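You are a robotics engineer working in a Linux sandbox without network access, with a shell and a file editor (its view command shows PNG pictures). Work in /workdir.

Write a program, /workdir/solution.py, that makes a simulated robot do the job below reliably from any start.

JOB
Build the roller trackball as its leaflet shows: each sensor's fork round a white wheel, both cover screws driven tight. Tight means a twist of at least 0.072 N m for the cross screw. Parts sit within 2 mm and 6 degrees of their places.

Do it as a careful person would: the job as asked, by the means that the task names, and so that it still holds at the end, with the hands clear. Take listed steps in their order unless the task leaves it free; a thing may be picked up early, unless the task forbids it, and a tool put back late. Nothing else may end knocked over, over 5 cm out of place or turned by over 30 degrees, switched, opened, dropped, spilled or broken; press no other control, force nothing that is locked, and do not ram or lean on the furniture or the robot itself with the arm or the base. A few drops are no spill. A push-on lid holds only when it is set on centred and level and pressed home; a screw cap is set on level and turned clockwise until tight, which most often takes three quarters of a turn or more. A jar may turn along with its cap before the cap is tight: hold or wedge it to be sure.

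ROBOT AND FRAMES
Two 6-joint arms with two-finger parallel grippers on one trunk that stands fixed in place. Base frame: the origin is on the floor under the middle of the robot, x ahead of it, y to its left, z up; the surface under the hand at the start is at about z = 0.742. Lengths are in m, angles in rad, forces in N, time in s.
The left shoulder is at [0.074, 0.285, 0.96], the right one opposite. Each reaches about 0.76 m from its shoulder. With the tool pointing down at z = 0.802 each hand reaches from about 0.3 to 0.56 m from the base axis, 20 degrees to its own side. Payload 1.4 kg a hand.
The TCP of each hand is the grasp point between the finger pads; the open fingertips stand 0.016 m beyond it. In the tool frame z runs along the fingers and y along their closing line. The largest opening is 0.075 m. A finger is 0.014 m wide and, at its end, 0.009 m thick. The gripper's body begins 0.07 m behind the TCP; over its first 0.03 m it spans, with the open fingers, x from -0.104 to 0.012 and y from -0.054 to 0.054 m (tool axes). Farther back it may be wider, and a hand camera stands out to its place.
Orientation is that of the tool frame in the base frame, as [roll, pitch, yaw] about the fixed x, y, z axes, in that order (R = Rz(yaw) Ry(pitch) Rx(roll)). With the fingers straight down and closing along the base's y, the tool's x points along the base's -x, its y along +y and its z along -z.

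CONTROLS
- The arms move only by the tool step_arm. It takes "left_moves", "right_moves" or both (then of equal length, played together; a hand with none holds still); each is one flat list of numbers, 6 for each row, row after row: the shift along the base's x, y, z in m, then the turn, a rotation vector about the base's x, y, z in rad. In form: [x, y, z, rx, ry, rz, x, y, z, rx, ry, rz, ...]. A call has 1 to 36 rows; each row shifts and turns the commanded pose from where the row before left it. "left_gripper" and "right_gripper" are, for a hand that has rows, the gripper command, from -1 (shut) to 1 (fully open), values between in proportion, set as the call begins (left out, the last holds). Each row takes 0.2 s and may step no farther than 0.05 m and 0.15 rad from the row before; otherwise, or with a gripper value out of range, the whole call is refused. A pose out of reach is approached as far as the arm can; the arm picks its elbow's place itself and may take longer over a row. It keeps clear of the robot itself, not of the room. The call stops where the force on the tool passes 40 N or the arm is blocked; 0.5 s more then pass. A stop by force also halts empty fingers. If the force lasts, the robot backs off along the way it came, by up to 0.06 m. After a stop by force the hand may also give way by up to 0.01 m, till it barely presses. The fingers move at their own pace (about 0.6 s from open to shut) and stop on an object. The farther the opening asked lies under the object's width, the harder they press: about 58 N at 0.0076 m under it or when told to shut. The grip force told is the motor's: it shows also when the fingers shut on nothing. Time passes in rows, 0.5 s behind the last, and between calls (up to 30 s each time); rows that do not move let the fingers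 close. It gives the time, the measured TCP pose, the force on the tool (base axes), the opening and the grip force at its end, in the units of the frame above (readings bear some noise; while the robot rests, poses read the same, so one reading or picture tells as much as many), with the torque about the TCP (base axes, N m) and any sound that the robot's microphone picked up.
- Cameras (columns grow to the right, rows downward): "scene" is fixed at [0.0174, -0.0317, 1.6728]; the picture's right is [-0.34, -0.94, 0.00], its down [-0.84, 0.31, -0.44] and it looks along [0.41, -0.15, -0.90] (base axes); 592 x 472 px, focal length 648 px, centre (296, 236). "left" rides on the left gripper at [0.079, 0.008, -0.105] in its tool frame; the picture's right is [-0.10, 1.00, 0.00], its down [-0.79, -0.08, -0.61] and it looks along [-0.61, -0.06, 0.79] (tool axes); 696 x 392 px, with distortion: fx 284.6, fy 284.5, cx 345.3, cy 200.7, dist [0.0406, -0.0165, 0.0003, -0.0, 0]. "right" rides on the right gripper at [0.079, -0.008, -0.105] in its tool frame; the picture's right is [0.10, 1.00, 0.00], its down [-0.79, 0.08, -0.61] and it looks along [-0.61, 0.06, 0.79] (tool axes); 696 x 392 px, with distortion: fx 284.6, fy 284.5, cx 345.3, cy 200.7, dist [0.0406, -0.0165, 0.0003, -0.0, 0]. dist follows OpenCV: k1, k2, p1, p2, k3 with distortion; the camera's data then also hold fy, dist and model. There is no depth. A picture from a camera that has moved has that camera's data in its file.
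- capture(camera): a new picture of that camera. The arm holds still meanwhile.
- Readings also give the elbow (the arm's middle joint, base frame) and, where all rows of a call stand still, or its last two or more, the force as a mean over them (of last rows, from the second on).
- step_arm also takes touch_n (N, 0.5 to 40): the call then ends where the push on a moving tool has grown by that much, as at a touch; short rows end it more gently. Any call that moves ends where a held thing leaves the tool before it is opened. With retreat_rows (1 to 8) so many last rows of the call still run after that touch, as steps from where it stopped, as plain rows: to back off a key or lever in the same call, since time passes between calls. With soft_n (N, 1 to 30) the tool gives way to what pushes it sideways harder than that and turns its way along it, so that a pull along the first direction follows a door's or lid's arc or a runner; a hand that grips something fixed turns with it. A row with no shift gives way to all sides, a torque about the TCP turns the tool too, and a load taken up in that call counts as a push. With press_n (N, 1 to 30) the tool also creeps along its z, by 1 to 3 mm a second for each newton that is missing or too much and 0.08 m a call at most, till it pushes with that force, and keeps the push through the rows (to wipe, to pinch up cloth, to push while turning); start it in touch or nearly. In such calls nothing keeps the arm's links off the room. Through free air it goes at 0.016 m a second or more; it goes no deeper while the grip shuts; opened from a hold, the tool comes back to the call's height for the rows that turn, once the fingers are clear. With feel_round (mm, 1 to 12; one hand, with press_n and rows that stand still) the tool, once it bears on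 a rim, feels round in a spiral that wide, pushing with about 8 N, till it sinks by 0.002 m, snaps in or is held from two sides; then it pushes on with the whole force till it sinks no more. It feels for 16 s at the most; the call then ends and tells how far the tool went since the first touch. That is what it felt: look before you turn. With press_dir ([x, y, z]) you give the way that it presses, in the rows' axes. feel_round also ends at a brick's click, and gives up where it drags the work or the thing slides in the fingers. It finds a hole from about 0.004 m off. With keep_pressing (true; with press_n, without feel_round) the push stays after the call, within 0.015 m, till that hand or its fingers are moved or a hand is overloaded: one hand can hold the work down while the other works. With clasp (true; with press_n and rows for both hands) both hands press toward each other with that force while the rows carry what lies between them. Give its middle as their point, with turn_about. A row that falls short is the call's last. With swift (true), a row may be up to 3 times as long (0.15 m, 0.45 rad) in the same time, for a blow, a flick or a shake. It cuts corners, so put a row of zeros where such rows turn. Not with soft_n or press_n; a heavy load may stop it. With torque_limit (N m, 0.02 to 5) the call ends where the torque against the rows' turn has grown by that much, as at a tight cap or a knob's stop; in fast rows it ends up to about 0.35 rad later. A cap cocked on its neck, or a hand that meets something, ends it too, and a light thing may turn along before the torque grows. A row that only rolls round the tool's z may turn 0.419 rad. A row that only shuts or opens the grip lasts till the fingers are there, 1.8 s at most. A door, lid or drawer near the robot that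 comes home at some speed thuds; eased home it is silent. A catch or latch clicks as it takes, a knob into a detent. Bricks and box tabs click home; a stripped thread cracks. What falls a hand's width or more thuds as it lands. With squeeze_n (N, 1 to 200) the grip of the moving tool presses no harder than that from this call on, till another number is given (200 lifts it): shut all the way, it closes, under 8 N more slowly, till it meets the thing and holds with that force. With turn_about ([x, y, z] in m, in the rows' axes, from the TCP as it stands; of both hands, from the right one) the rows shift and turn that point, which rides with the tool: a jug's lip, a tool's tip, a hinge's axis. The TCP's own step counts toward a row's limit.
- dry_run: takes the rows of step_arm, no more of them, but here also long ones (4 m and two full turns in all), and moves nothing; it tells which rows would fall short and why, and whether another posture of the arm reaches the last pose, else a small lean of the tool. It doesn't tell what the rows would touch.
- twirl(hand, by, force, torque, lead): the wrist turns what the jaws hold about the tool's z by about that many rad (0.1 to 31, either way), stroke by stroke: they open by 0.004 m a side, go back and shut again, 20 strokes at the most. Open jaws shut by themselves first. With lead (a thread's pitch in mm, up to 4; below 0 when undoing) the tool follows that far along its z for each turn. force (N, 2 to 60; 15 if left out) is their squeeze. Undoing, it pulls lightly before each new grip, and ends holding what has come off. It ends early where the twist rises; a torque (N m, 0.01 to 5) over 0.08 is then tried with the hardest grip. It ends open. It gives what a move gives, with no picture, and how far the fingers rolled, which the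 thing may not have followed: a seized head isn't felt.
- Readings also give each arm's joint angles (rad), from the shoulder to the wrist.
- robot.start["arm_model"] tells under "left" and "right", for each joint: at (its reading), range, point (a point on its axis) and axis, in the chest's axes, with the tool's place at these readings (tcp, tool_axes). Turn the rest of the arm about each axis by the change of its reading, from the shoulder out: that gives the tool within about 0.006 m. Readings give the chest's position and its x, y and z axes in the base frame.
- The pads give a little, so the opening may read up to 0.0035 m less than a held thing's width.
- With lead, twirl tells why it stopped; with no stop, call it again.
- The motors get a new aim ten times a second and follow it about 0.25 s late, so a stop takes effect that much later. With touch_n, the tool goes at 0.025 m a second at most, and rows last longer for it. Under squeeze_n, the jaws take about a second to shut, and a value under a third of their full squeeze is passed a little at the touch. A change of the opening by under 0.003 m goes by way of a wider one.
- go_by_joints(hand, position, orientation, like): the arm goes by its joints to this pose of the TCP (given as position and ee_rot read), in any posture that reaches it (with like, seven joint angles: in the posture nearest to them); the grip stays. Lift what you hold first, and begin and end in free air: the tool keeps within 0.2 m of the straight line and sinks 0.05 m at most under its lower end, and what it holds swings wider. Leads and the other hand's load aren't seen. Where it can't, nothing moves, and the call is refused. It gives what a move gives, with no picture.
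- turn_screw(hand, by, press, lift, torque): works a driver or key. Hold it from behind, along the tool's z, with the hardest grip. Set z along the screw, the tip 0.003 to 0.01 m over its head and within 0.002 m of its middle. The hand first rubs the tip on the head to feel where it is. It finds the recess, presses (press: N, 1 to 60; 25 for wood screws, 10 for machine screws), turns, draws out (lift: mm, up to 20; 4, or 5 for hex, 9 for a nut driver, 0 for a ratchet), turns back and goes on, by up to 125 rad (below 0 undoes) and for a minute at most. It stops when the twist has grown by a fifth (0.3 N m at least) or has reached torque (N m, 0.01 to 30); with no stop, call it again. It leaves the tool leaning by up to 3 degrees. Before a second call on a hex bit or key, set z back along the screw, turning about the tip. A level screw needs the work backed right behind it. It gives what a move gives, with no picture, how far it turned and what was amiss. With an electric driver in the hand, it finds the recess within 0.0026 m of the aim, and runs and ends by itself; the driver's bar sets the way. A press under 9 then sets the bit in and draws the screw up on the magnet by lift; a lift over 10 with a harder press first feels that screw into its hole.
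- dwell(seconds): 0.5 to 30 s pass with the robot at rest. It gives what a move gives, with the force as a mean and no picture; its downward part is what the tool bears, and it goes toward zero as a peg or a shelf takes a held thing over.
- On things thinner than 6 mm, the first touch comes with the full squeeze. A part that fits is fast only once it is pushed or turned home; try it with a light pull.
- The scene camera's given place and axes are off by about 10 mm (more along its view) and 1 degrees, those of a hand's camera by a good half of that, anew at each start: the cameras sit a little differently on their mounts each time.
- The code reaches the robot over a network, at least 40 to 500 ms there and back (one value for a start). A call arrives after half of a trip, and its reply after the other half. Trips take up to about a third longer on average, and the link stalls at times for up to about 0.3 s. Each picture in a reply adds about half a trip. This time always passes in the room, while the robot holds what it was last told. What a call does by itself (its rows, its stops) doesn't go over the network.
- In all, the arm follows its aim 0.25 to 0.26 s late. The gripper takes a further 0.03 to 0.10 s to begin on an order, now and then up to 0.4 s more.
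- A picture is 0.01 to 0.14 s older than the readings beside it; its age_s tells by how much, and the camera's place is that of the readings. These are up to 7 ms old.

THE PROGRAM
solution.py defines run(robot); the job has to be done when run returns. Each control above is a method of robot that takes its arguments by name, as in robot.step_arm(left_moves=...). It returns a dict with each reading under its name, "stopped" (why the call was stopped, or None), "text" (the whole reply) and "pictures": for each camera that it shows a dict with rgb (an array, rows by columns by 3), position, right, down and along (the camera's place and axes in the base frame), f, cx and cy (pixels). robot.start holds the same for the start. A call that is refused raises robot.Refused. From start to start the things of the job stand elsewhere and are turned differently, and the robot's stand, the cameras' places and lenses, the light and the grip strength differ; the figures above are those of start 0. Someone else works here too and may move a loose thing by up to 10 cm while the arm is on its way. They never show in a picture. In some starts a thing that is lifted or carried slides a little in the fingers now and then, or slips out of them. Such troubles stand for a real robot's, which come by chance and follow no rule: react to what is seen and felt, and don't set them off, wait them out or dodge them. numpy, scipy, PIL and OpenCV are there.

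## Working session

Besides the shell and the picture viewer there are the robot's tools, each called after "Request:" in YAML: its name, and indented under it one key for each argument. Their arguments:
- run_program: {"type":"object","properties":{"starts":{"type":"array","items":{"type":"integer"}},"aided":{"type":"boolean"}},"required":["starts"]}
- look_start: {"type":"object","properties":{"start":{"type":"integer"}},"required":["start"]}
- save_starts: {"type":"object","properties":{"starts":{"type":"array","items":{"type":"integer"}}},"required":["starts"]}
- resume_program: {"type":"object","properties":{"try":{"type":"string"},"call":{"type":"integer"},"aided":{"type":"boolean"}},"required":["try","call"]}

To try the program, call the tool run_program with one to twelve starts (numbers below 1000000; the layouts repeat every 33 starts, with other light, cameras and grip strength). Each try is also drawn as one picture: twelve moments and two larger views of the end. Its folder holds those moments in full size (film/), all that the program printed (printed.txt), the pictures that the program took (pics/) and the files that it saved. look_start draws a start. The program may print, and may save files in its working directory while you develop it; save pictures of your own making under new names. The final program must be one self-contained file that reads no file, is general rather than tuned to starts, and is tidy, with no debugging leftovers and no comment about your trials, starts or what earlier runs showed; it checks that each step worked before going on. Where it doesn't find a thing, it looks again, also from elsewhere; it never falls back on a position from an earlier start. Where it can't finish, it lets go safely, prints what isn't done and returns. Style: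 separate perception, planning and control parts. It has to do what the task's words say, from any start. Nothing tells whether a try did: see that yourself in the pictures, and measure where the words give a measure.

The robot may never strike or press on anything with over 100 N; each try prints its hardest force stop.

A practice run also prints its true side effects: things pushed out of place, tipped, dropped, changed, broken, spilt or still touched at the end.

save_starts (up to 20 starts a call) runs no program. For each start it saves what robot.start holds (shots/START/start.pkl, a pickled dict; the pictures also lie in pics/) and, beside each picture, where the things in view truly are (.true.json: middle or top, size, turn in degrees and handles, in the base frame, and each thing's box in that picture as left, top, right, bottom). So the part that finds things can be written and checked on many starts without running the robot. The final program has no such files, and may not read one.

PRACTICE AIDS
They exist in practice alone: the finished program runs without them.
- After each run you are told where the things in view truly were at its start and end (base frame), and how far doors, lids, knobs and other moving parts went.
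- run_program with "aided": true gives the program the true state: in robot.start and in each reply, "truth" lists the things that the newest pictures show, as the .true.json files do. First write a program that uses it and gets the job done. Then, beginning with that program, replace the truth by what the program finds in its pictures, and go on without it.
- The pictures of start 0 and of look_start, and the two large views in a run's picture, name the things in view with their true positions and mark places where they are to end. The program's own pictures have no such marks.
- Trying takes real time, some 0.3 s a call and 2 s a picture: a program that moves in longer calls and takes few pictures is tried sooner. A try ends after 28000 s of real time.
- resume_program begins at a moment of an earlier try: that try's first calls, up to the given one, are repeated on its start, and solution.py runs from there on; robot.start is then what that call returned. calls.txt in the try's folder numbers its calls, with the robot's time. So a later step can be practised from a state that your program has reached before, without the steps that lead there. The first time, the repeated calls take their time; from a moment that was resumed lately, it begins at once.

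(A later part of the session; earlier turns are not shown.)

Request:
run_program:
  starts: [145,146,147,150,152,155,158,159,160,162,163,164]
  aided: true

```text
start 145: the program ran to its end; ended at 2992 s after 1506 calls; force stops 0; side effects: tb driver is still touched; picture: runs/046_start145/film.png
truly, at the start (base frame, m): trackball housing middle [0.301, -0.074, 0.762], turned -154.0 degrees; encoder roller middle [0.483, 0.111, 0.76], turned -89.0 degrees; encoder roller middle [0.484, 0.06, 0.76], turned -89.0 degrees; brass idler roller middle [0.479, 0.009, 0.76], turned -89.0 degrees; optical fork sensor middle [0.451, -0.321, 0.756], turned -109.0 degrees; optical fork sensor middle [0.463, -0.259, 0.756], turned 4.0 degrees; red ball middle [0.516, -0.059, 0.775], turned 91.0 degrees; trackball cover middle [0.265, -0.234, 0.757], turned -103.0 degrees; cross screw middle [0.451, -0.038, 0.758], turned 91.0 degrees; cross screw middle [0.452, -0.08, 0.758], turned 91.0 degrees; white trackball middle [0.305, -0.365, 0.76], turned 87.0 degrees; yellow parts tray middle [0.305, -0.365, 0.75], turned 87.0 degrees; blue plug middle [0.298, 0.181, 0.748], turned -90.0 degrees; red plug middle [0.253, 0.181, 0.748], turned -90.0 degrees; yellow plug middle [0.343, 0.181, 0.748], turned -90.0 degrees; green plug middle [0.208, 0.181, 0.748], turned -90.0 degrees
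truly, at the end (base frame, m): trackball housing middle [0.3, -0.074, 0.762], turned -155.0 degrees; red ball middle [0.3, -0.074, 0.779], turned 42.0 degrees; trackball cover middle [0.301, -0.074, 0.779], turned -154.0 degrees; cross screw middle [0.355, -0.093, 0.78], turned 13.0 degrees; cross screw middle [0.246, -0.054, 0.783], turned -116.0 degrees; blue screwdriver middle [0.241, -0.054, 0.901], turned -176.0 degrees; red plug middle [0.253, 0.181, 0.748], turned -90.0 degrees; green plug middle [0.208, 0.181, 0.748], turned -90.0 degrees; blue plug middle [0.298, 0.181, 0.748], turned -90.0 degrees; yellow plug middle [0.343, 0.181, 0.748], turned -90.0 degrees; roller rest middle [0.49, 0.02, 0.751], turned -89.0 degrees; white trackball middle [0.305, -0.365, 0.76], turned 87.0 degrees; yellow parts tray middle [0.305, -0.365, 0.75], turned 87.0 degrees; wiring chart middle [0.669, 0.375, 0.875], turned -90.0 degrees
#278 put the cover on: the housing is not where it was expected
#377 put the screws in: the screw 2 is not where it was expected
#418 put the screws in: the screw 2 is not where it was expected
#1064 drive the screws tight: the screw 2 does not come tight
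#1385 drive the screws tight: the screw 2 does not come tight
FAILED in 8 drive the screws tight RuntimeError('dev time limit') call 1506

start 146: the program ran to its end; ended at 812 s after 388 calls; force stops 0; side effects: none; picture: runs/046_start146/film.png
truly, at the start (base frame, m): trackball housing middle [0.369, -0.085, 0.762], turned 97.0 degrees; encoder roller middle [0.555, 0.008, 0.76], turned -92.0 degrees; encoder roller middle [0.554, -0.043, 0.76], turned -92.0 degrees; brass idler roller middle [0.546, -0.094, 0.76], turned -92.0 degrees; optical fork sensor middle [0.464, -0.133, 0.756], turned 134.0 degrees; optical fork sensor middle [0.611, -0.256, 0.756], turned -114.0 degrees; red ball middle [0.58, -0.164, 0.775], turned 88.0 degrees; trackball cover middle [0.347, -0.233, 0.757], turned 103.0 degrees; cross screw middle [0.516, -0.14, 0.758], turned 88.0 degrees; cross screw middle [0.515, -0.181, 0.758], turned 88.0 degrees; blue screwdriver middle [0.378, 0.027, 0.757], turned 1.0 degrees; green plug middle [0.308, 0.181, 0.748], turned -90.0 degrees; red plug middle [0.353, 0.181, 0.748], turned -90.0 degrees; blue plug middle [0.398, 0.181, 0.748], turned -90.0 degrees; yellow plug middle [0.443, 0.181, 0.748], turned -90.0 degrees; white trackball middle [0.484, -0.3, 0.76], turned 121.0 degrees
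truly, at the end (base frame, m): trackball housing middle [0.354, -0.08, 0.762], turned 7.0 degrees; red ball middle [0.354, -0.08, 0.779], turned 96.0 degrees; trackball cover middle [0.354, -0.08, 0.779], turned -173.0 degrees; cross screw middle [0.309, -0.044, 0.785], turned 78.0 degrees; white trackball middle [0.484, -0.3, 0.76], turned 121.0 degrees; yellow parts tray middle [0.484, -0.3, 0.75], turned 121.0 degrees; green plug middle [0.308, 0.181, 0.748], turned -90.0 degrees; red plug middle [0.353, 0.181, 0.748], turned -90.0 degrees; blue plug middle [0.398, 0.181, 0.748], turned -90.0 degrees; yellow plug middle [0.443, 0.181, 0.748], turned -90.0 degrees; blue screwdriver middle [0.378, 0.027, 0.757], turned 1.0 degrees; roller rest middle [0.559, -0.086, 0.751], turned -92.0 degrees
#326 put the screws in: the screw 2 is not where it was expected
#345 put the screws in: the screw 1 is not where it was expected
#384 put the screws in: there is no room or reach to move the screw 1
#388 put the screws in: there is no room or reach to move the screw 1
#388 put the screws in: there is no room or reach to move the screw 1
#388 put the screws in: there is no room or reach to move the screw 1
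FAILED in 7 put the screws in RuntimeError('gave up') call 388

start 147: the program ran to its end; ended at 1876 s after 1022 calls; force stops 0; side effects: none; picture: runs/046_start147/film.png
truly, at the start (base frame, m): trackball housing middle [0.386, -0.014, 0.762], turned -91.0 degrees; encoder roller middle [0.527, 0.063, 0.76], turned -91.0 degrees; encoder roller middle [0.526, 0.012, 0.76], turned -91.0 degrees; brass idler roller middle [0.519, -0.039, 0.76], turned -91.0 degrees; optical fork sensor middle [0.543, 0.136, 0.756], turned 39.0 degrees; optical fork sensor middle [0.563, -0.272, 0.756], turned 56.0 degrees; red ball middle [0.553, -0.108, 0.775], turned 89.0 degrees; trackball cover middle [0.367, -0.194, 0.757], turned -93.0 degrees; cross screw middle [0.49, -0.085, 0.758], turned 89.0 degrees; cross screw middle [0.489, -0.127, 0.758], turned 89.0 degrees; blue screwdriver middle [0.337, 0.092, 0.757], turned -2.0 degrees; red plug middle [0.303, 0.231, 0.748], turned -90.0 degrees; blue plug middle [0.348, 0.231, 0.748], turned -90.0 degrees; green plug middle [0.258, 0.231, 0.748], turned -90.0 degrees; yellow plug middle [0.393, 0.231, 0.748], turned -90.0 degrees; white trackball middle [0.381, -0.318, 0.76], turned 93.0 degrees
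truly, at the end (base frame, m): trackball housing middle [0.347, -0.057, 0.762], turned -2.0 degrees; red ball middle [0.347, -0.057, 0.779], turned 88.0 degrees; trackball cover middle [0.346, -0.057, 0.779], turned -2.0 degrees; cross screw middle [0.386, -0.1, 0.78], turned 123.0 degrees; cross screw middle [0.307, -0.015, 0.78], turned 95.0 degrees; white trackball middle [0.381, -0.318, 0.76], turned 93.0 degrees; yellow parts tray middle [0.381, -0.318, 0.75], turned 93.0 degrees; red plug middle [0.303, 0.231, 0.748], turned -90.0 degrees; blue plug middle [0.348, 0.231, 0.748], turned -90.0 degrees; yellow plug middle [0.393, 0.231, 0.748], turned -90.0 degrees; blue screwdriver middle [0.337, 0.092, 0.757], turned -2.0 degrees
#267 set the ball in: the ball is not where it was expected
#282 set the ball in: the ball is not where it was expected
#330 put the cover on: the housing is not where it was expected
reached the end: 1022 calls, 192 pictures, t 1876, real 3240

start 150: the program ran to its end; ended at 870 s after 428 calls; force stops 0; side effects: none; picture: runs/046_start150/film.png
truly, at the start (base frame, m): trackball housing middle [0.313, -0.021, 0.762], turned -112.0 degrees; encoder roller middle [0.529, 0.117, 0.76], turned -87.0 degrees; encoder roller middle [0.532, 0.066, 0.76], turned -87.0 degrees; brass idler roller middle [0.528, 0.015, 0.76], turned -87.0 degrees; optical fork sensor middle [0.531, -0.197, 0.756], turned 153.0 degrees; optical fork sensor middle [0.431, -0.326, 0.756], turned -177.0 degrees; red ball middle [0.568, -0.051, 0.775], turned 93.0 degrees; trackball cover middle [0.376, -0.171, 0.757], turned -84.0 degrees; cross screw middle [0.503, -0.032, 0.758], turned 93.0 degrees; cross screw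 middle [0.505, -0.074, 0.758], turned 93.0 degrees; blue screwdriver middle [0.362, 0.126, 0.757], turned -9.0 degrees; green plug middle [0.258, 0.231, 0.748], turned -90.0 degrees; red plug middle [0.303, 0.231, 0.748], turned -90.0 degrees; blue plug middle [0.348, 0.231, 0.748], turned -90.0 degrees; yellow plug middle [0.393, 0.231, 0.748], turned -90.0 degrees; white trackball middle [0.27, -0.309, 0.76], turned 96.0 degrees
truly, at the end (base frame, m): trackball housing middle [0.342, -0.018, 0.762], turned 8.0 degrees; red ball middle [0.342, -0.018, 0.78], turned 43.0 degrees; trackball cover middle [0.342, -0.018, 0.779], turned 8.0 degrees; cross screw middle [0.388, -0.053, 0.785], turned 8.0 degrees; cross screw middle [0.504, -0.075, 0.758], turned 93.0 degrees; white trackball middle [0.27, -0.309, 0.76], turned 96.0 degrees; yellow parts tray middle [0.27, -0.309, 0.75], turned 96.0 degrees; green plug middle [0.258, 0.231, 0.748], turned -90.0 degrees; red plug middle [0.303, 0.231, 0.748], turned -90.0 degrees; blue plug middle [0.348, 0.231, 0.748], turned -90.0 degrees; yellow plug middle [0.393, 0.231, 0.748], turned -90.0 degrees; blue screwdriver middle [0.362, 0.126, 0.757], turned -9.0 degrees
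#312 put the screws in: the screw 2 is not where it was expected
#424 put the screws in: no place to regrip the screw 2
#424 put the screws in: no place to regrip the screw 2
#428 put the screws in: no place to regrip the screw 2
#428 put the screws in: no place to regrip the screw 2
#428 put the screws in: no place to regrip the screw 2
FAILED in 7 put the screws in RuntimeError('gave up') call 428

start 152: the program ran to its end; ended at 1879 s after 1002 calls; force stops 0; side effects: none; picture: runs/046_start152/film.png
truly, at the start (base frame, m): trackball housing middle [0.318, -0.102, 0.762], turned 94.0 degrees; encoder roller middle [0.513, -0.02, 0.76], turned -84.0 degrees; encoder roller middle [0.518, -0.071, 0.76], turned -84.0 degrees; brass idler roller middle [0.517, -0.122, 0.76], turned -84.0 degrees; optical fork sensor middle [0.369, -0.44, 0.756], turned 109.0 degrees; optical fork sensor middle [0.541, -0.28, 0.756], turned 76.0 degrees; red ball middle [0.56, -0.187, 0.775], turned 96.0 degrees; trackball cover middle [0.337, -0.26, 0.757], turned 56.0 degrees; cross screw middle [0.494, -0.171, 0.758], turned 96.0 degrees; white trackball middle [0.264, -0.39, 0.76], turned 83.0 degrees; yellow parts tray middle [0.264, -0.39, 0.75], turned 83.0 degrees; red plug middle [0.303, 0.131, 0.748], turned -90.0 degrees; blue plug middle [0.348, 0.131, 0.748], turned -90.0 degrees; green plug middle [0.258, 0.131, 0.748], turned -90.0 degrees; yellow plug middle [0.393, 0.131, 0.748], turned -90.0 degrees; roller rest middle [0.528, -0.112, 0.751], turned -84.0 degrees
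truly, at the end (base frame, m): trackball housing middle [0.318, -0.102, 0.762], turned 93.0 degrees; red ball middle [0.318, -0.102, 0.78], turned -27.0 degrees; trackball cover middle [0.318, -0.102, 0.779], turned 93.0 degrees; cross screw middle [0.357, -0.059, 0.78], turned 88.0 degrees; cross screw middle [0.28, -0.145, 0.78], turned -179.0 degrees; white trackball middle [0.264, -0.39, 0.76], turned 83.0 degrees; yellow parts tray middle [0.264, -0.39, 0.75], turned 83.0 degrees; red plug middle [0.303, 0.131, 0.748], turned -90.0 degrees; blue plug middle [0.348, 0.131, 0.748], turned -90.0 degrees; yellow plug middle [0.393, 0.131, 0.748], turned -90.0 degrees; roller rest middle [0.528, -0.11, 0.751], turned -84.0 degrees; blue screwdriver middle [0.338, 0.023, 0.757], turned 0.0 degrees
#83 fit the encoder rollers: the encoder roller 1 is not where it was expected
#228 set the ball in: the ball is not where it was expected
#243 set the ball in: the ball is not where it was expected
#256 set the ball in: the ball is not where it was expected
reached the end: 1002 calls, 173 pictures, t 1879, real 3304

start 155: the program ran to its end; ended at 1219 s after 536 calls; force stops 0; side effects: none; picture: runs/046_start155/film.png
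truly, at the start (base frame, m): trackball housing middle [0.317, -0.024, 0.762], turned -43.0 degrees; encoder roller middle [0.511, 0.067, 0.76], turned -82.0 degrees; encoder roller middle [0.518, 0.017, 0.76], turned -82.0 degrees; brass idler roller middle [0.519, -0.035, 0.76], turned -82.0 degrees; optical fork sensor middle [0.434, 0.045, 0.756], turned -159.0 degrees; optical fork sensor middle [0.424, -0.02, 0.756], turned -161.0 degrees; red ball middle [0.563, -0.098, 0.775], turned 98.0 degrees; trackball cover middle [0.335, -0.201, 0.757], turned 92.0 degrees; cross screw middle [0.497, -0.084, 0.758], turned 98.0 degrees; cross screw middle [0.503, -0.126, 0.758], turned 98.0 degrees; blue screwdriver middle [0.334, 0.103, 0.757], turned 5.0 degrees; green plug middle [0.258, 0.231, 0.748], turned -90.0 degrees; red plug middle [0.303, 0.231, 0.748], turned -90.0 degrees; blue plug middle [0.348, 0.231, 0.748], turned -90.0 degrees; white trackball middle [0.341, -0.321, 0.76], turned 61.0 degrees; yellow plug middle [0.393, 0.231, 0.748], turned -90.0 degrees
truly, at the end (base frame, m): trackball housing middle [0.335, -0.068, 0.762], turned 2.0 degrees; encoder roller middle [0.511, 0.067, 0.76], turned -81.0 degrees; encoder roller middle [0.518, 0.016, 0.76], turned -82.0 degrees; brass idler roller middle [0.519, -0.035, 0.76], turned -82.0 degrees; optical fork sensor middle [0.434, 0.045, 0.756], turned -159.0 degrees; optical fork sensor middle [0.424, -0.02, 0.756], turned -161.0 degrees; red ball middle [0.564, -0.098, 0.775], turned 98.0 degrees; trackball cover middle [0.335, -0.201, 0.757], turned 92.0 degrees; white trackball middle [0.341, -0.321, 0.76], turned 61.0 degrees; yellow parts tray middle [0.341, -0.321, 0.75], turned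 61.0 degrees; green plug middle [0.258, 0.231, 0.748], turned -90.0 degrees; red plug middle [0.303, 0.231, 0.748], turned -90.0 degrees; blue plug middle [0.348, 0.231, 0.748], turned -90.0 degrees; yellow plug middle [0.393, 0.231, 0.748], turned -90.0 degrees; blue screwdriver middle [0.334, 0.103, 0.757], turned 5.0 degrees
#64 fit the encoder rollers: the encoder roller 2 is not where it was expected
#129 fit the encoder rollers: cannot find the encoder roller 2
#211 fit the encoder rollers: the encoder roller 2 is not where it was expected
#265 fit the encoder rollers: cannot find the encoder roller 2
#333 fit the encoder rollers: the rest is not where it was expected
#368 fit the encoder rollers: the rest is not where it was expected
FAILED in 2 fit the encoder rollers RuntimeError('gave up') call 536

start 158: the program ran to its end; ended at 1855 s after 973 calls; force stops 0; side effects: none; picture: runs/046_start158/film.png
truly, at the start (base frame, m): trackball housing middle [0.261, -0.007, 0.762], turned 98.0 degrees; encoder roller middle [0.479, 0.061, 0.76], turned -92.0 degrees; encoder roller middle [0.477, 0.01, 0.76], turned -92.0 degrees; brass idler roller middle [0.469, -0.04, 0.76], turned -92.0 degrees; optical fork sensor middle [0.365, -0.02, 0.756], turned 21.0 degrees; optical fork sensor middle [0.48, -0.331, 0.756], turned 106.0 degrees; red ball middle [0.502, -0.11, 0.775], turned 88.0 degrees; trackball cover middle [0.292, -0.179, 0.757], turned -93.0 degrees; cross screw middle [0.439, -0.086, 0.758], turned 88.0 degrees; cross screw middle [0.437, -0.128, 0.758], turned 88.0 degrees; blue screwdriver middle [0.285, 0.136, 0.757], turned 1.0 degrees; white trackball middle [0.37, -0.302, 0.76], turned 124.0 degrees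; red plug middle [0.253, 0.231, 0.748], turned -90.0 degrees; blue plug middle [0.298, 0.231, 0.748], turned -90.0 degrees; green plug middle [0.208, 0.231, 0.748], turned -90.0 degrees; yellow parts tray middle [0.37, -0.302, 0.75], turned 124.0 degrees
truly, at the end (base frame, m): trackball housing middle [0.265, -0.04, 0.762], turned -157.0 degrees; red ball middle [0.265, -0.04, 0.78], turned 94.0 degrees; trackball cover middle [0.265, -0.04, 0.779], turned -157.0 degrees; cross screw middle [0.212, -0.018, 0.78], turned 18.0 degrees; cross screw middle [0.319, -0.062, 0.78], turned 65.0 degrees; white trackball middle [0.37, -0.302, 0.76], turned 124.0 degrees; yellow parts tray middle [0.37, -0.302, 0.75], turned 124.0 degrees; red plug middle [0.253, 0.231, 0.748], turned -90.0 degrees; green plug middle [0.208, 0.231, 0.748], turned -90.0 degrees; blue plug middle [0.298, 0.231, 0.748], turned -90.0 degrees; yellow plug middle [0.343, 0.231, 0.748], turned -90.0 degrees; blue screwdriver middle [0.285, 0.135, 0.757], turned 1.0 degrees; roller rest middle [0.481, -0.031, 0.751], turned -92.0 degrees; wiring chart middle [0.669, 0.425, 0.875], turned -90.0 degrees
#31 find the parts: cannot find the screwdriver and the ball and the sensor 1 and the sensor 2
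#313 put the cover on: the housing is not where it was expected
reached the end: 973 calls, 179 pictures, t 1855, real 3202

start 159: the program ran to its end; ended at 1841 s after 951 calls; force stops 0; side effects: none; picture: runs/046_start159/film.png
truly, at the start (base frame, m): trackball housing middle [0.306, -0.023, 0.762], turned 118.0 degrees; encoder roller middle [0.524, 0.032, 0.76], turned -90.0 degrees; encoder roller middle [0.524, -0.019, 0.76], turned -90.0 degrees; brass idler roller middle [0.517, -0.07, 0.76], turned -90.0 degrees; optical fork sensor middle [0.423, -0.093, 0.756], turned 13.0 degrees; optical fork sensor middle [0.442, 0.04, 0.756], turned -14.0 degrees; red ball middle [0.553, -0.138, 0.775], turned 90.0 degrees; trackball cover middle [0.362, -0.186, 0.757], turned -95.0 degrees; cross screw middle [0.489, -0.116, 0.758], turned 90.0 degrees; cross screw middle [0.489, -0.158, 0.758], turned 90.0 degrees; white trackball middle [0.31, -0.326, 0.76], turned 75.0 degrees; yellow parts tray middle [0.31, -0.326, 0.75], turned 75.0 degrees; blue screwdriver middle [0.388, 0.124, 0.757], turned -10.0 degrees; green plug middle [0.258, 0.231, 0.748], turned -90.0 degrees; red plug middle [0.303, 0.231, 0.748], turned -90.0 degrees; blue plug middle [0.348, 0.231, 0.748], turned -90.0 degrees
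truly, at the end (base frame, m): trackball housing middle [0.319, -0.034, 0.762], turned -153.0 degrees; red ball middle [0.319, -0.034, 0.78], turned 88.0 degrees; trackball cover middle [0.319, -0.035, 0.779], turned -153.0 degrees; cross screw middle [0.264, -0.017, 0.78], turned 64.0 degrees; cross screw middle [0.374, -0.052, 0.78], turned 79.0 degrees; white trackball middle [0.31, -0.326, 0.76], turned 75.0 degrees; yellow parts tray middle [0.31, -0.326, 0.75], turned 75.0 degrees; green plug middle [0.258, 0.231, 0.748], turned -90.0 degrees; red plug middle [0.303, 0.231, 0.748], turned -90.0 degrees; blue plug middle [0.348, 0.231, 0.748], turned -90.0 degrees; yellow plug middle [0.393, 0.231, 0.748], turned -90.0 degrees; blue screwdriver middle [0.391, 0.124, 0.757], turned -9.0 degrees; roller rest middle [0.529, -0.06, 0.751], turned -90.0 degrees
#347 put the screws in: right hand out of reach, approached as far as the arm can: row 7 (row 7: the arm would meet the other arm; shor
#364 put the screws in: right hand out of reach, approached as far as the arm can: row 6 (row 6: the arm would meet the other arm; shor
reached the end: 951 calls, 158 pictures, t 1841, real 3079

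start 160: the program ran to its end; ended at 900 s after 448 calls; force stops 0; side effects: none; picture: runs/046_start160/film.png
truly, at the start (base frame, m): trackball housing middle [0.312, -0.023, 0.762], turned -92.0 degrees; encoder roller middle [0.451, 0.163, 0.76], turned -87.0 degrees; encoder roller middle [0.454, 0.113, 0.76], turned -87.0 degrees; brass idler roller middle [0.451, 0.061, 0.76], turned -87.0 degrees; optical fork sensor middle [0.512, -0.218, 0.756], turned -133.0 degrees; optical fork sensor middle [0.526, -0.116, 0.756], turned 78.0 degrees; red ball middle [0.491, -0.005, 0.775], turned 93.0 degrees; trackball cover middle [0.324, -0.174, 0.757], turned -110.0 degrees; cross screw middle [0.425, 0.013, 0.758], turned 93.0 degrees; cross screw middle [0.428, -0.029, 0.758], turned 93.0 degrees; white trackball middle [0.304, -0.301, 0.76], turned 85.0 degrees; yellow parts tray middle [0.304, -0.301, 0.75], turned 85.0 degrees; blue screwdriver middle [0.285, 0.101, 0.757], turned -4.0 degrees; blue plug middle [0.298, 0.231, 0.748], turned -90.0 degrees; yellow plug middle [0.343, 0.231, 0.748], turned -90.0 degrees; red plug middle [0.253, 0.231, 0.748], turned -90.0 degrees
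truly, at the end (base frame, m): trackball housing middle [0.344, -0.019, 0.762], turned 13.0 degrees; red ball middle [0.344, -0.019, 0.78], turned 126.0 degrees; trackball cover middle [0.344, -0.019, 0.779], turned -167.0 degrees; cross screw middle [0.294, 0.011, 0.785], turned 133.0 degrees; cross screw middle [0.393, -0.05, 0.785], turned 118.0 degrees; white trackball middle [0.304, -0.301, 0.76], turned 85.0 degrees; yellow parts tray middle [0.304, -0.301, 0.75], turned 85.0 degrees; wiring chart middle [0.669, 0.425, 0.875], turned -90.0 degrees; blue screwdriver middle [0.306, 0.048, 0.75], turned 17.0 degrees
#187 fit the sensors: the sensor 1 is not where it was expected
#326 put the screws in: right hand out of reach, approached as far as the arm can: row 1 (row 1: the arm would meet the other arm; shor
#377 put the screws in: right hand out of reach, approached as far as the arm can: row 8 (row 8: the arm would meet the other arm; shor
#412 drive the screws tight: stopped in row 9 (left hand): the held thing left the tool; the commanded pose is now the measured one
#446 drive the screws tight: there is no room or reach to move the screwdriver
#446 drive the screws tight: there is no room or reach to move the screwdriver
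FAILED in 8 drive the screws tight RuntimeError('gave up') call 448

start 162: the program ran to its end; ended at 1922 s after 995 calls; force stops 0; side effects: none; picture: runs/046_start162/film.png
truly, at the start (base frame, m): trackball housing middle [0.304, -0.057, 0.762], turned -14.0 degrees; encoder roller middle [0.502, 0.134, 0.76], turned -89.0 degrees; encoder roller middle [0.503, 0.083, 0.76], turned -89.0 degrees; brass idler roller middle [0.498, 0.032, 0.76], turned -89.0 degrees; optical fork sensor middle [0.448, -0.106, 0.756], turned -59.0 degrees; optical fork sensor middle [0.263, -0.226, 0.756], turned -125.0 degrees; red ball middle [0.535, -0.035, 0.775], turned 91.0 degrees; trackball cover middle [0.492, -0.225, 0.757], turned -87.0 degrees; cross screw middle [0.471, -0.015, 0.758], turned 91.0 degrees; cross screw middle [0.471, -0.057, 0.758], turned 91.0 degrees; blue screwdriver middle [0.326, 0.114, 0.757], turned -25.0 degrees; red plug middle [0.303, 0.231, 0.748], turned -90.0 degrees; blue plug middle [0.348, 0.231, 0.748], turned -90.0 degrees; green plug middle [0.258, 0.231, 0.748], turned -90.0 degrees; yellow plug middle [0.393, 0.231, 0.748], turned -90.0 degrees; white trackball middle [0.362, -0.296, 0.76], turned 95.0 degrees
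truly, at the end (base frame, m): trackball housing middle [0.361, -0.141, 0.762], turned -61.0 degrees; red ball middle [0.361, -0.141, 0.78], turned 28.0 degrees; trackball cover middle [0.361, -0.142, 0.779], turned -61.0 degrees; cross screw middle [0.345, -0.197, 0.78], turned -25.0 degrees; cross screw middle [0.376, -0.086, 0.78], turned 88.0 degrees; white trackball middle [0.362, -0.296, 0.76], turned 95.0 degrees; yellow parts tray middle [0.362, -0.296, 0.75], turned 95.0 degrees; red plug middle [0.303, 0.231, 0.748], turned -90.0 degrees; blue plug middle [0.348, 0.231, 0.748], turned -90.0 degrees; yellow plug middle [0.393, 0.231, 0.748], turned -90.0 degrees; blue screwdriver middle [0.33, 0.116, 0.757], turned -26.0 degrees
reached the end: 995 calls, 180 pictures, t 1922, real 3411

start 163: the program ran to its end; ended at 904 s after 420 calls; force stops 0; side effects: none; picture: runs/046_start163/film.png
truly, at the start (base frame, m): trackball housing middle [0.33, -0.034, 0.762], turned 12.0 degrees; encoder roller middle [0.538, 0.065, 0.76], turned -96.0 degrees; encoder roller middle [0.532, 0.014, 0.76], turned -96.0 degrees; brass idler roller middle [0.521, -0.036, 0.76], turned -96.0 degrees; optical fork sensor middle [0.432, -0.07, 0.756], turned -166.0 degrees; optical fork sensor middle [0.583, -0.204, 0.756], turned -180.0 degrees; red ball middle [0.549, -0.108, 0.775], turned 84.0 degrees; trackball cover middle [0.354, -0.201, 0.757], turned -91.0 degrees; cross screw middle [0.488, -0.079, 0.758], turned 84.0 degrees; cross screw middle [0.483, -0.121, 0.758], turned 84.0 degrees; blue screwdriver middle [0.348, 0.098, 0.757], turned 3.0 degrees; white trackball middle [0.379, -0.324, 0.76], turned 73.0 degrees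; yellow parts tray middle [0.379, -0.324, 0.75], turned 73.0 degrees; green plug middle [0.258, 0.231, 0.748], turned -90.0 degrees; red plug middle [0.303, 0.231, 0.748], turned -90.0 degrees; blue plug middle [0.348, 0.231, 0.748], turned -90.0 degrees
truly, at the end (base frame, m): trackball housing middle [0.331, -0.033, 0.762], turned 12.0 degrees; red ball middle [0.331, -0.033, 0.78], turned 47.0 degrees; trackball cover middle [0.331, -0.033, 0.779], turned 12.0 degrees; cross screw middle [0.282, -0.002, 0.785], turned 88.0 degrees; cross screw middle [0.484, -0.12, 0.758], turned 84.0 degrees; white trackball middle [0.379, -0.324, 0.76], turned 73.0 degrees; yellow parts tray middle [0.379, -0.324, 0.75], turned 73.0 degrees; yellow plug middle [0.393, 0.231, 0.748], turned -90.0 degrees; blue screwdriver middle [0.348, 0.098, 0.757], turned 3.0 degrees
#135 fit the sensors: the sensor 2 is not where it was expected
#381 put the screws in: the screw 2 is not where it was expected
#418 put the screws in: there is no room or reach to move the screw 2
#418 put the screws in: there is no room or reach to move the screw 2
#420 put the screws in: there is no room or reach to move the screw 2
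#420 put the screws in: there is no room or reach to move the screw 2
FAILED in 7 put the screws in RuntimeError('gave up') call 420

start 164: the program ran to its end; ended at 2088 s after 1125 calls; force stops 0; side effects: none; picture: runs/046_start164/film.png
truly, at the start (base frame, m): trackball housing middle [0.335, -0.034, 0.762], turned -84.0 degrees; encoder roller middle [0.507, 0.117, 0.76], turned -84.0 degrees; encoder roller middle [0.512, 0.067, 0.76], turned -84.0 degrees; brass idler roller middle [0.512, 0.015, 0.76], turned -84.0 degrees; optical fork sensor middle [0.479, -0.148, 0.756], turned -16.0 degrees; optical fork sensor middle [0.257, -0.153, 0.756], turned -109.0 degrees; red ball middle [0.555, -0.049, 0.775], turned 96.0 degrees; trackball cover middle [0.35, -0.198, 0.757], turned -92.0 degrees; cross screw middle [0.489, -0.034, 0.758], turned 96.0 degrees; cross screw middle [0.493, -0.076, 0.758], turned 96.0 degrees; blue screwdriver middle [0.337, 0.07, 0.757], turned -2.0 degrees; white trackball middle [0.368, -0.312, 0.76], turned 97.0 degrees; red plug middle [0.303, 0.231, 0.748], turned -90.0 degrees; blue plug middle [0.348, 0.231, 0.748], turned -90.0 degrees; yellow parts tray middle [0.368, -0.312, 0.75], turned 97.0 degrees; yellow plug middle [0.393, 0.231, 0.748], turned -90.0 degrees
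truly, at the end (base frame, m): trackball housing middle [0.34, -0.053, 0.762], turned -25.0 degrees; red ball middle [0.34, -0.053, 0.78], turned 91.0 degrees; trackball cover middle [0.34, -0.053, 0.779], turned -25.0 degrees; cross screw middle [0.32, 0.001, 0.78], turned -1.0 degrees; cross screw middle [0.359, -0.108, 0.78], turned 117.0 degrees; white trackball middle [0.368, -0.312, 0.76], turned 97.0 degrees; yellow parts tray middle [0.368, -0.312, 0.75], turned 97.0 degrees; red plug middle [0.303, 0.231, 0.748], turned -90.0 degrees; blue plug middle [0.348, 0.231, 0.748], turned -90.0 degrees; yellow plug middle [0.393, 0.231, 0.748], turned -90.0 degrees; blue screwdriver middle [0.336, 0.071, 0.757], turned -2.0 degrees
#144 fit the idler roller: the idler roller is not where it was expected
#306 set the ball in: the ball is not where it was expected
#318 set the ball in: the ball is not where it was expected
#331 set the ball in: the ball is not where it was expected
reached the end: 1125 calls, 212 pictures, t 2088, real 3606
```

```bash
cd /workdir; wc -l src/*.py; ls runs | tail -15
```

```text
   216 src/a_geometry.py
   136 src/b_shapes.py
    86 src/c_chain.py
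   181 src/d_match.py
   263 src/e_world.py
   196 src/f_search.py
   203 src/g_survey.py
   404 src/h_plan.py
   221 src/i_arm.py
   441 src/j_handle.py
   243 src/k_job.py
  2590 total
044_start4
045_start143
045_start148
046_start145
046_start146
046_start147
046_start150
046_start152
046_start155
046_start158
046_start159
046_start160
046_start162
046_start163
046_start164
```

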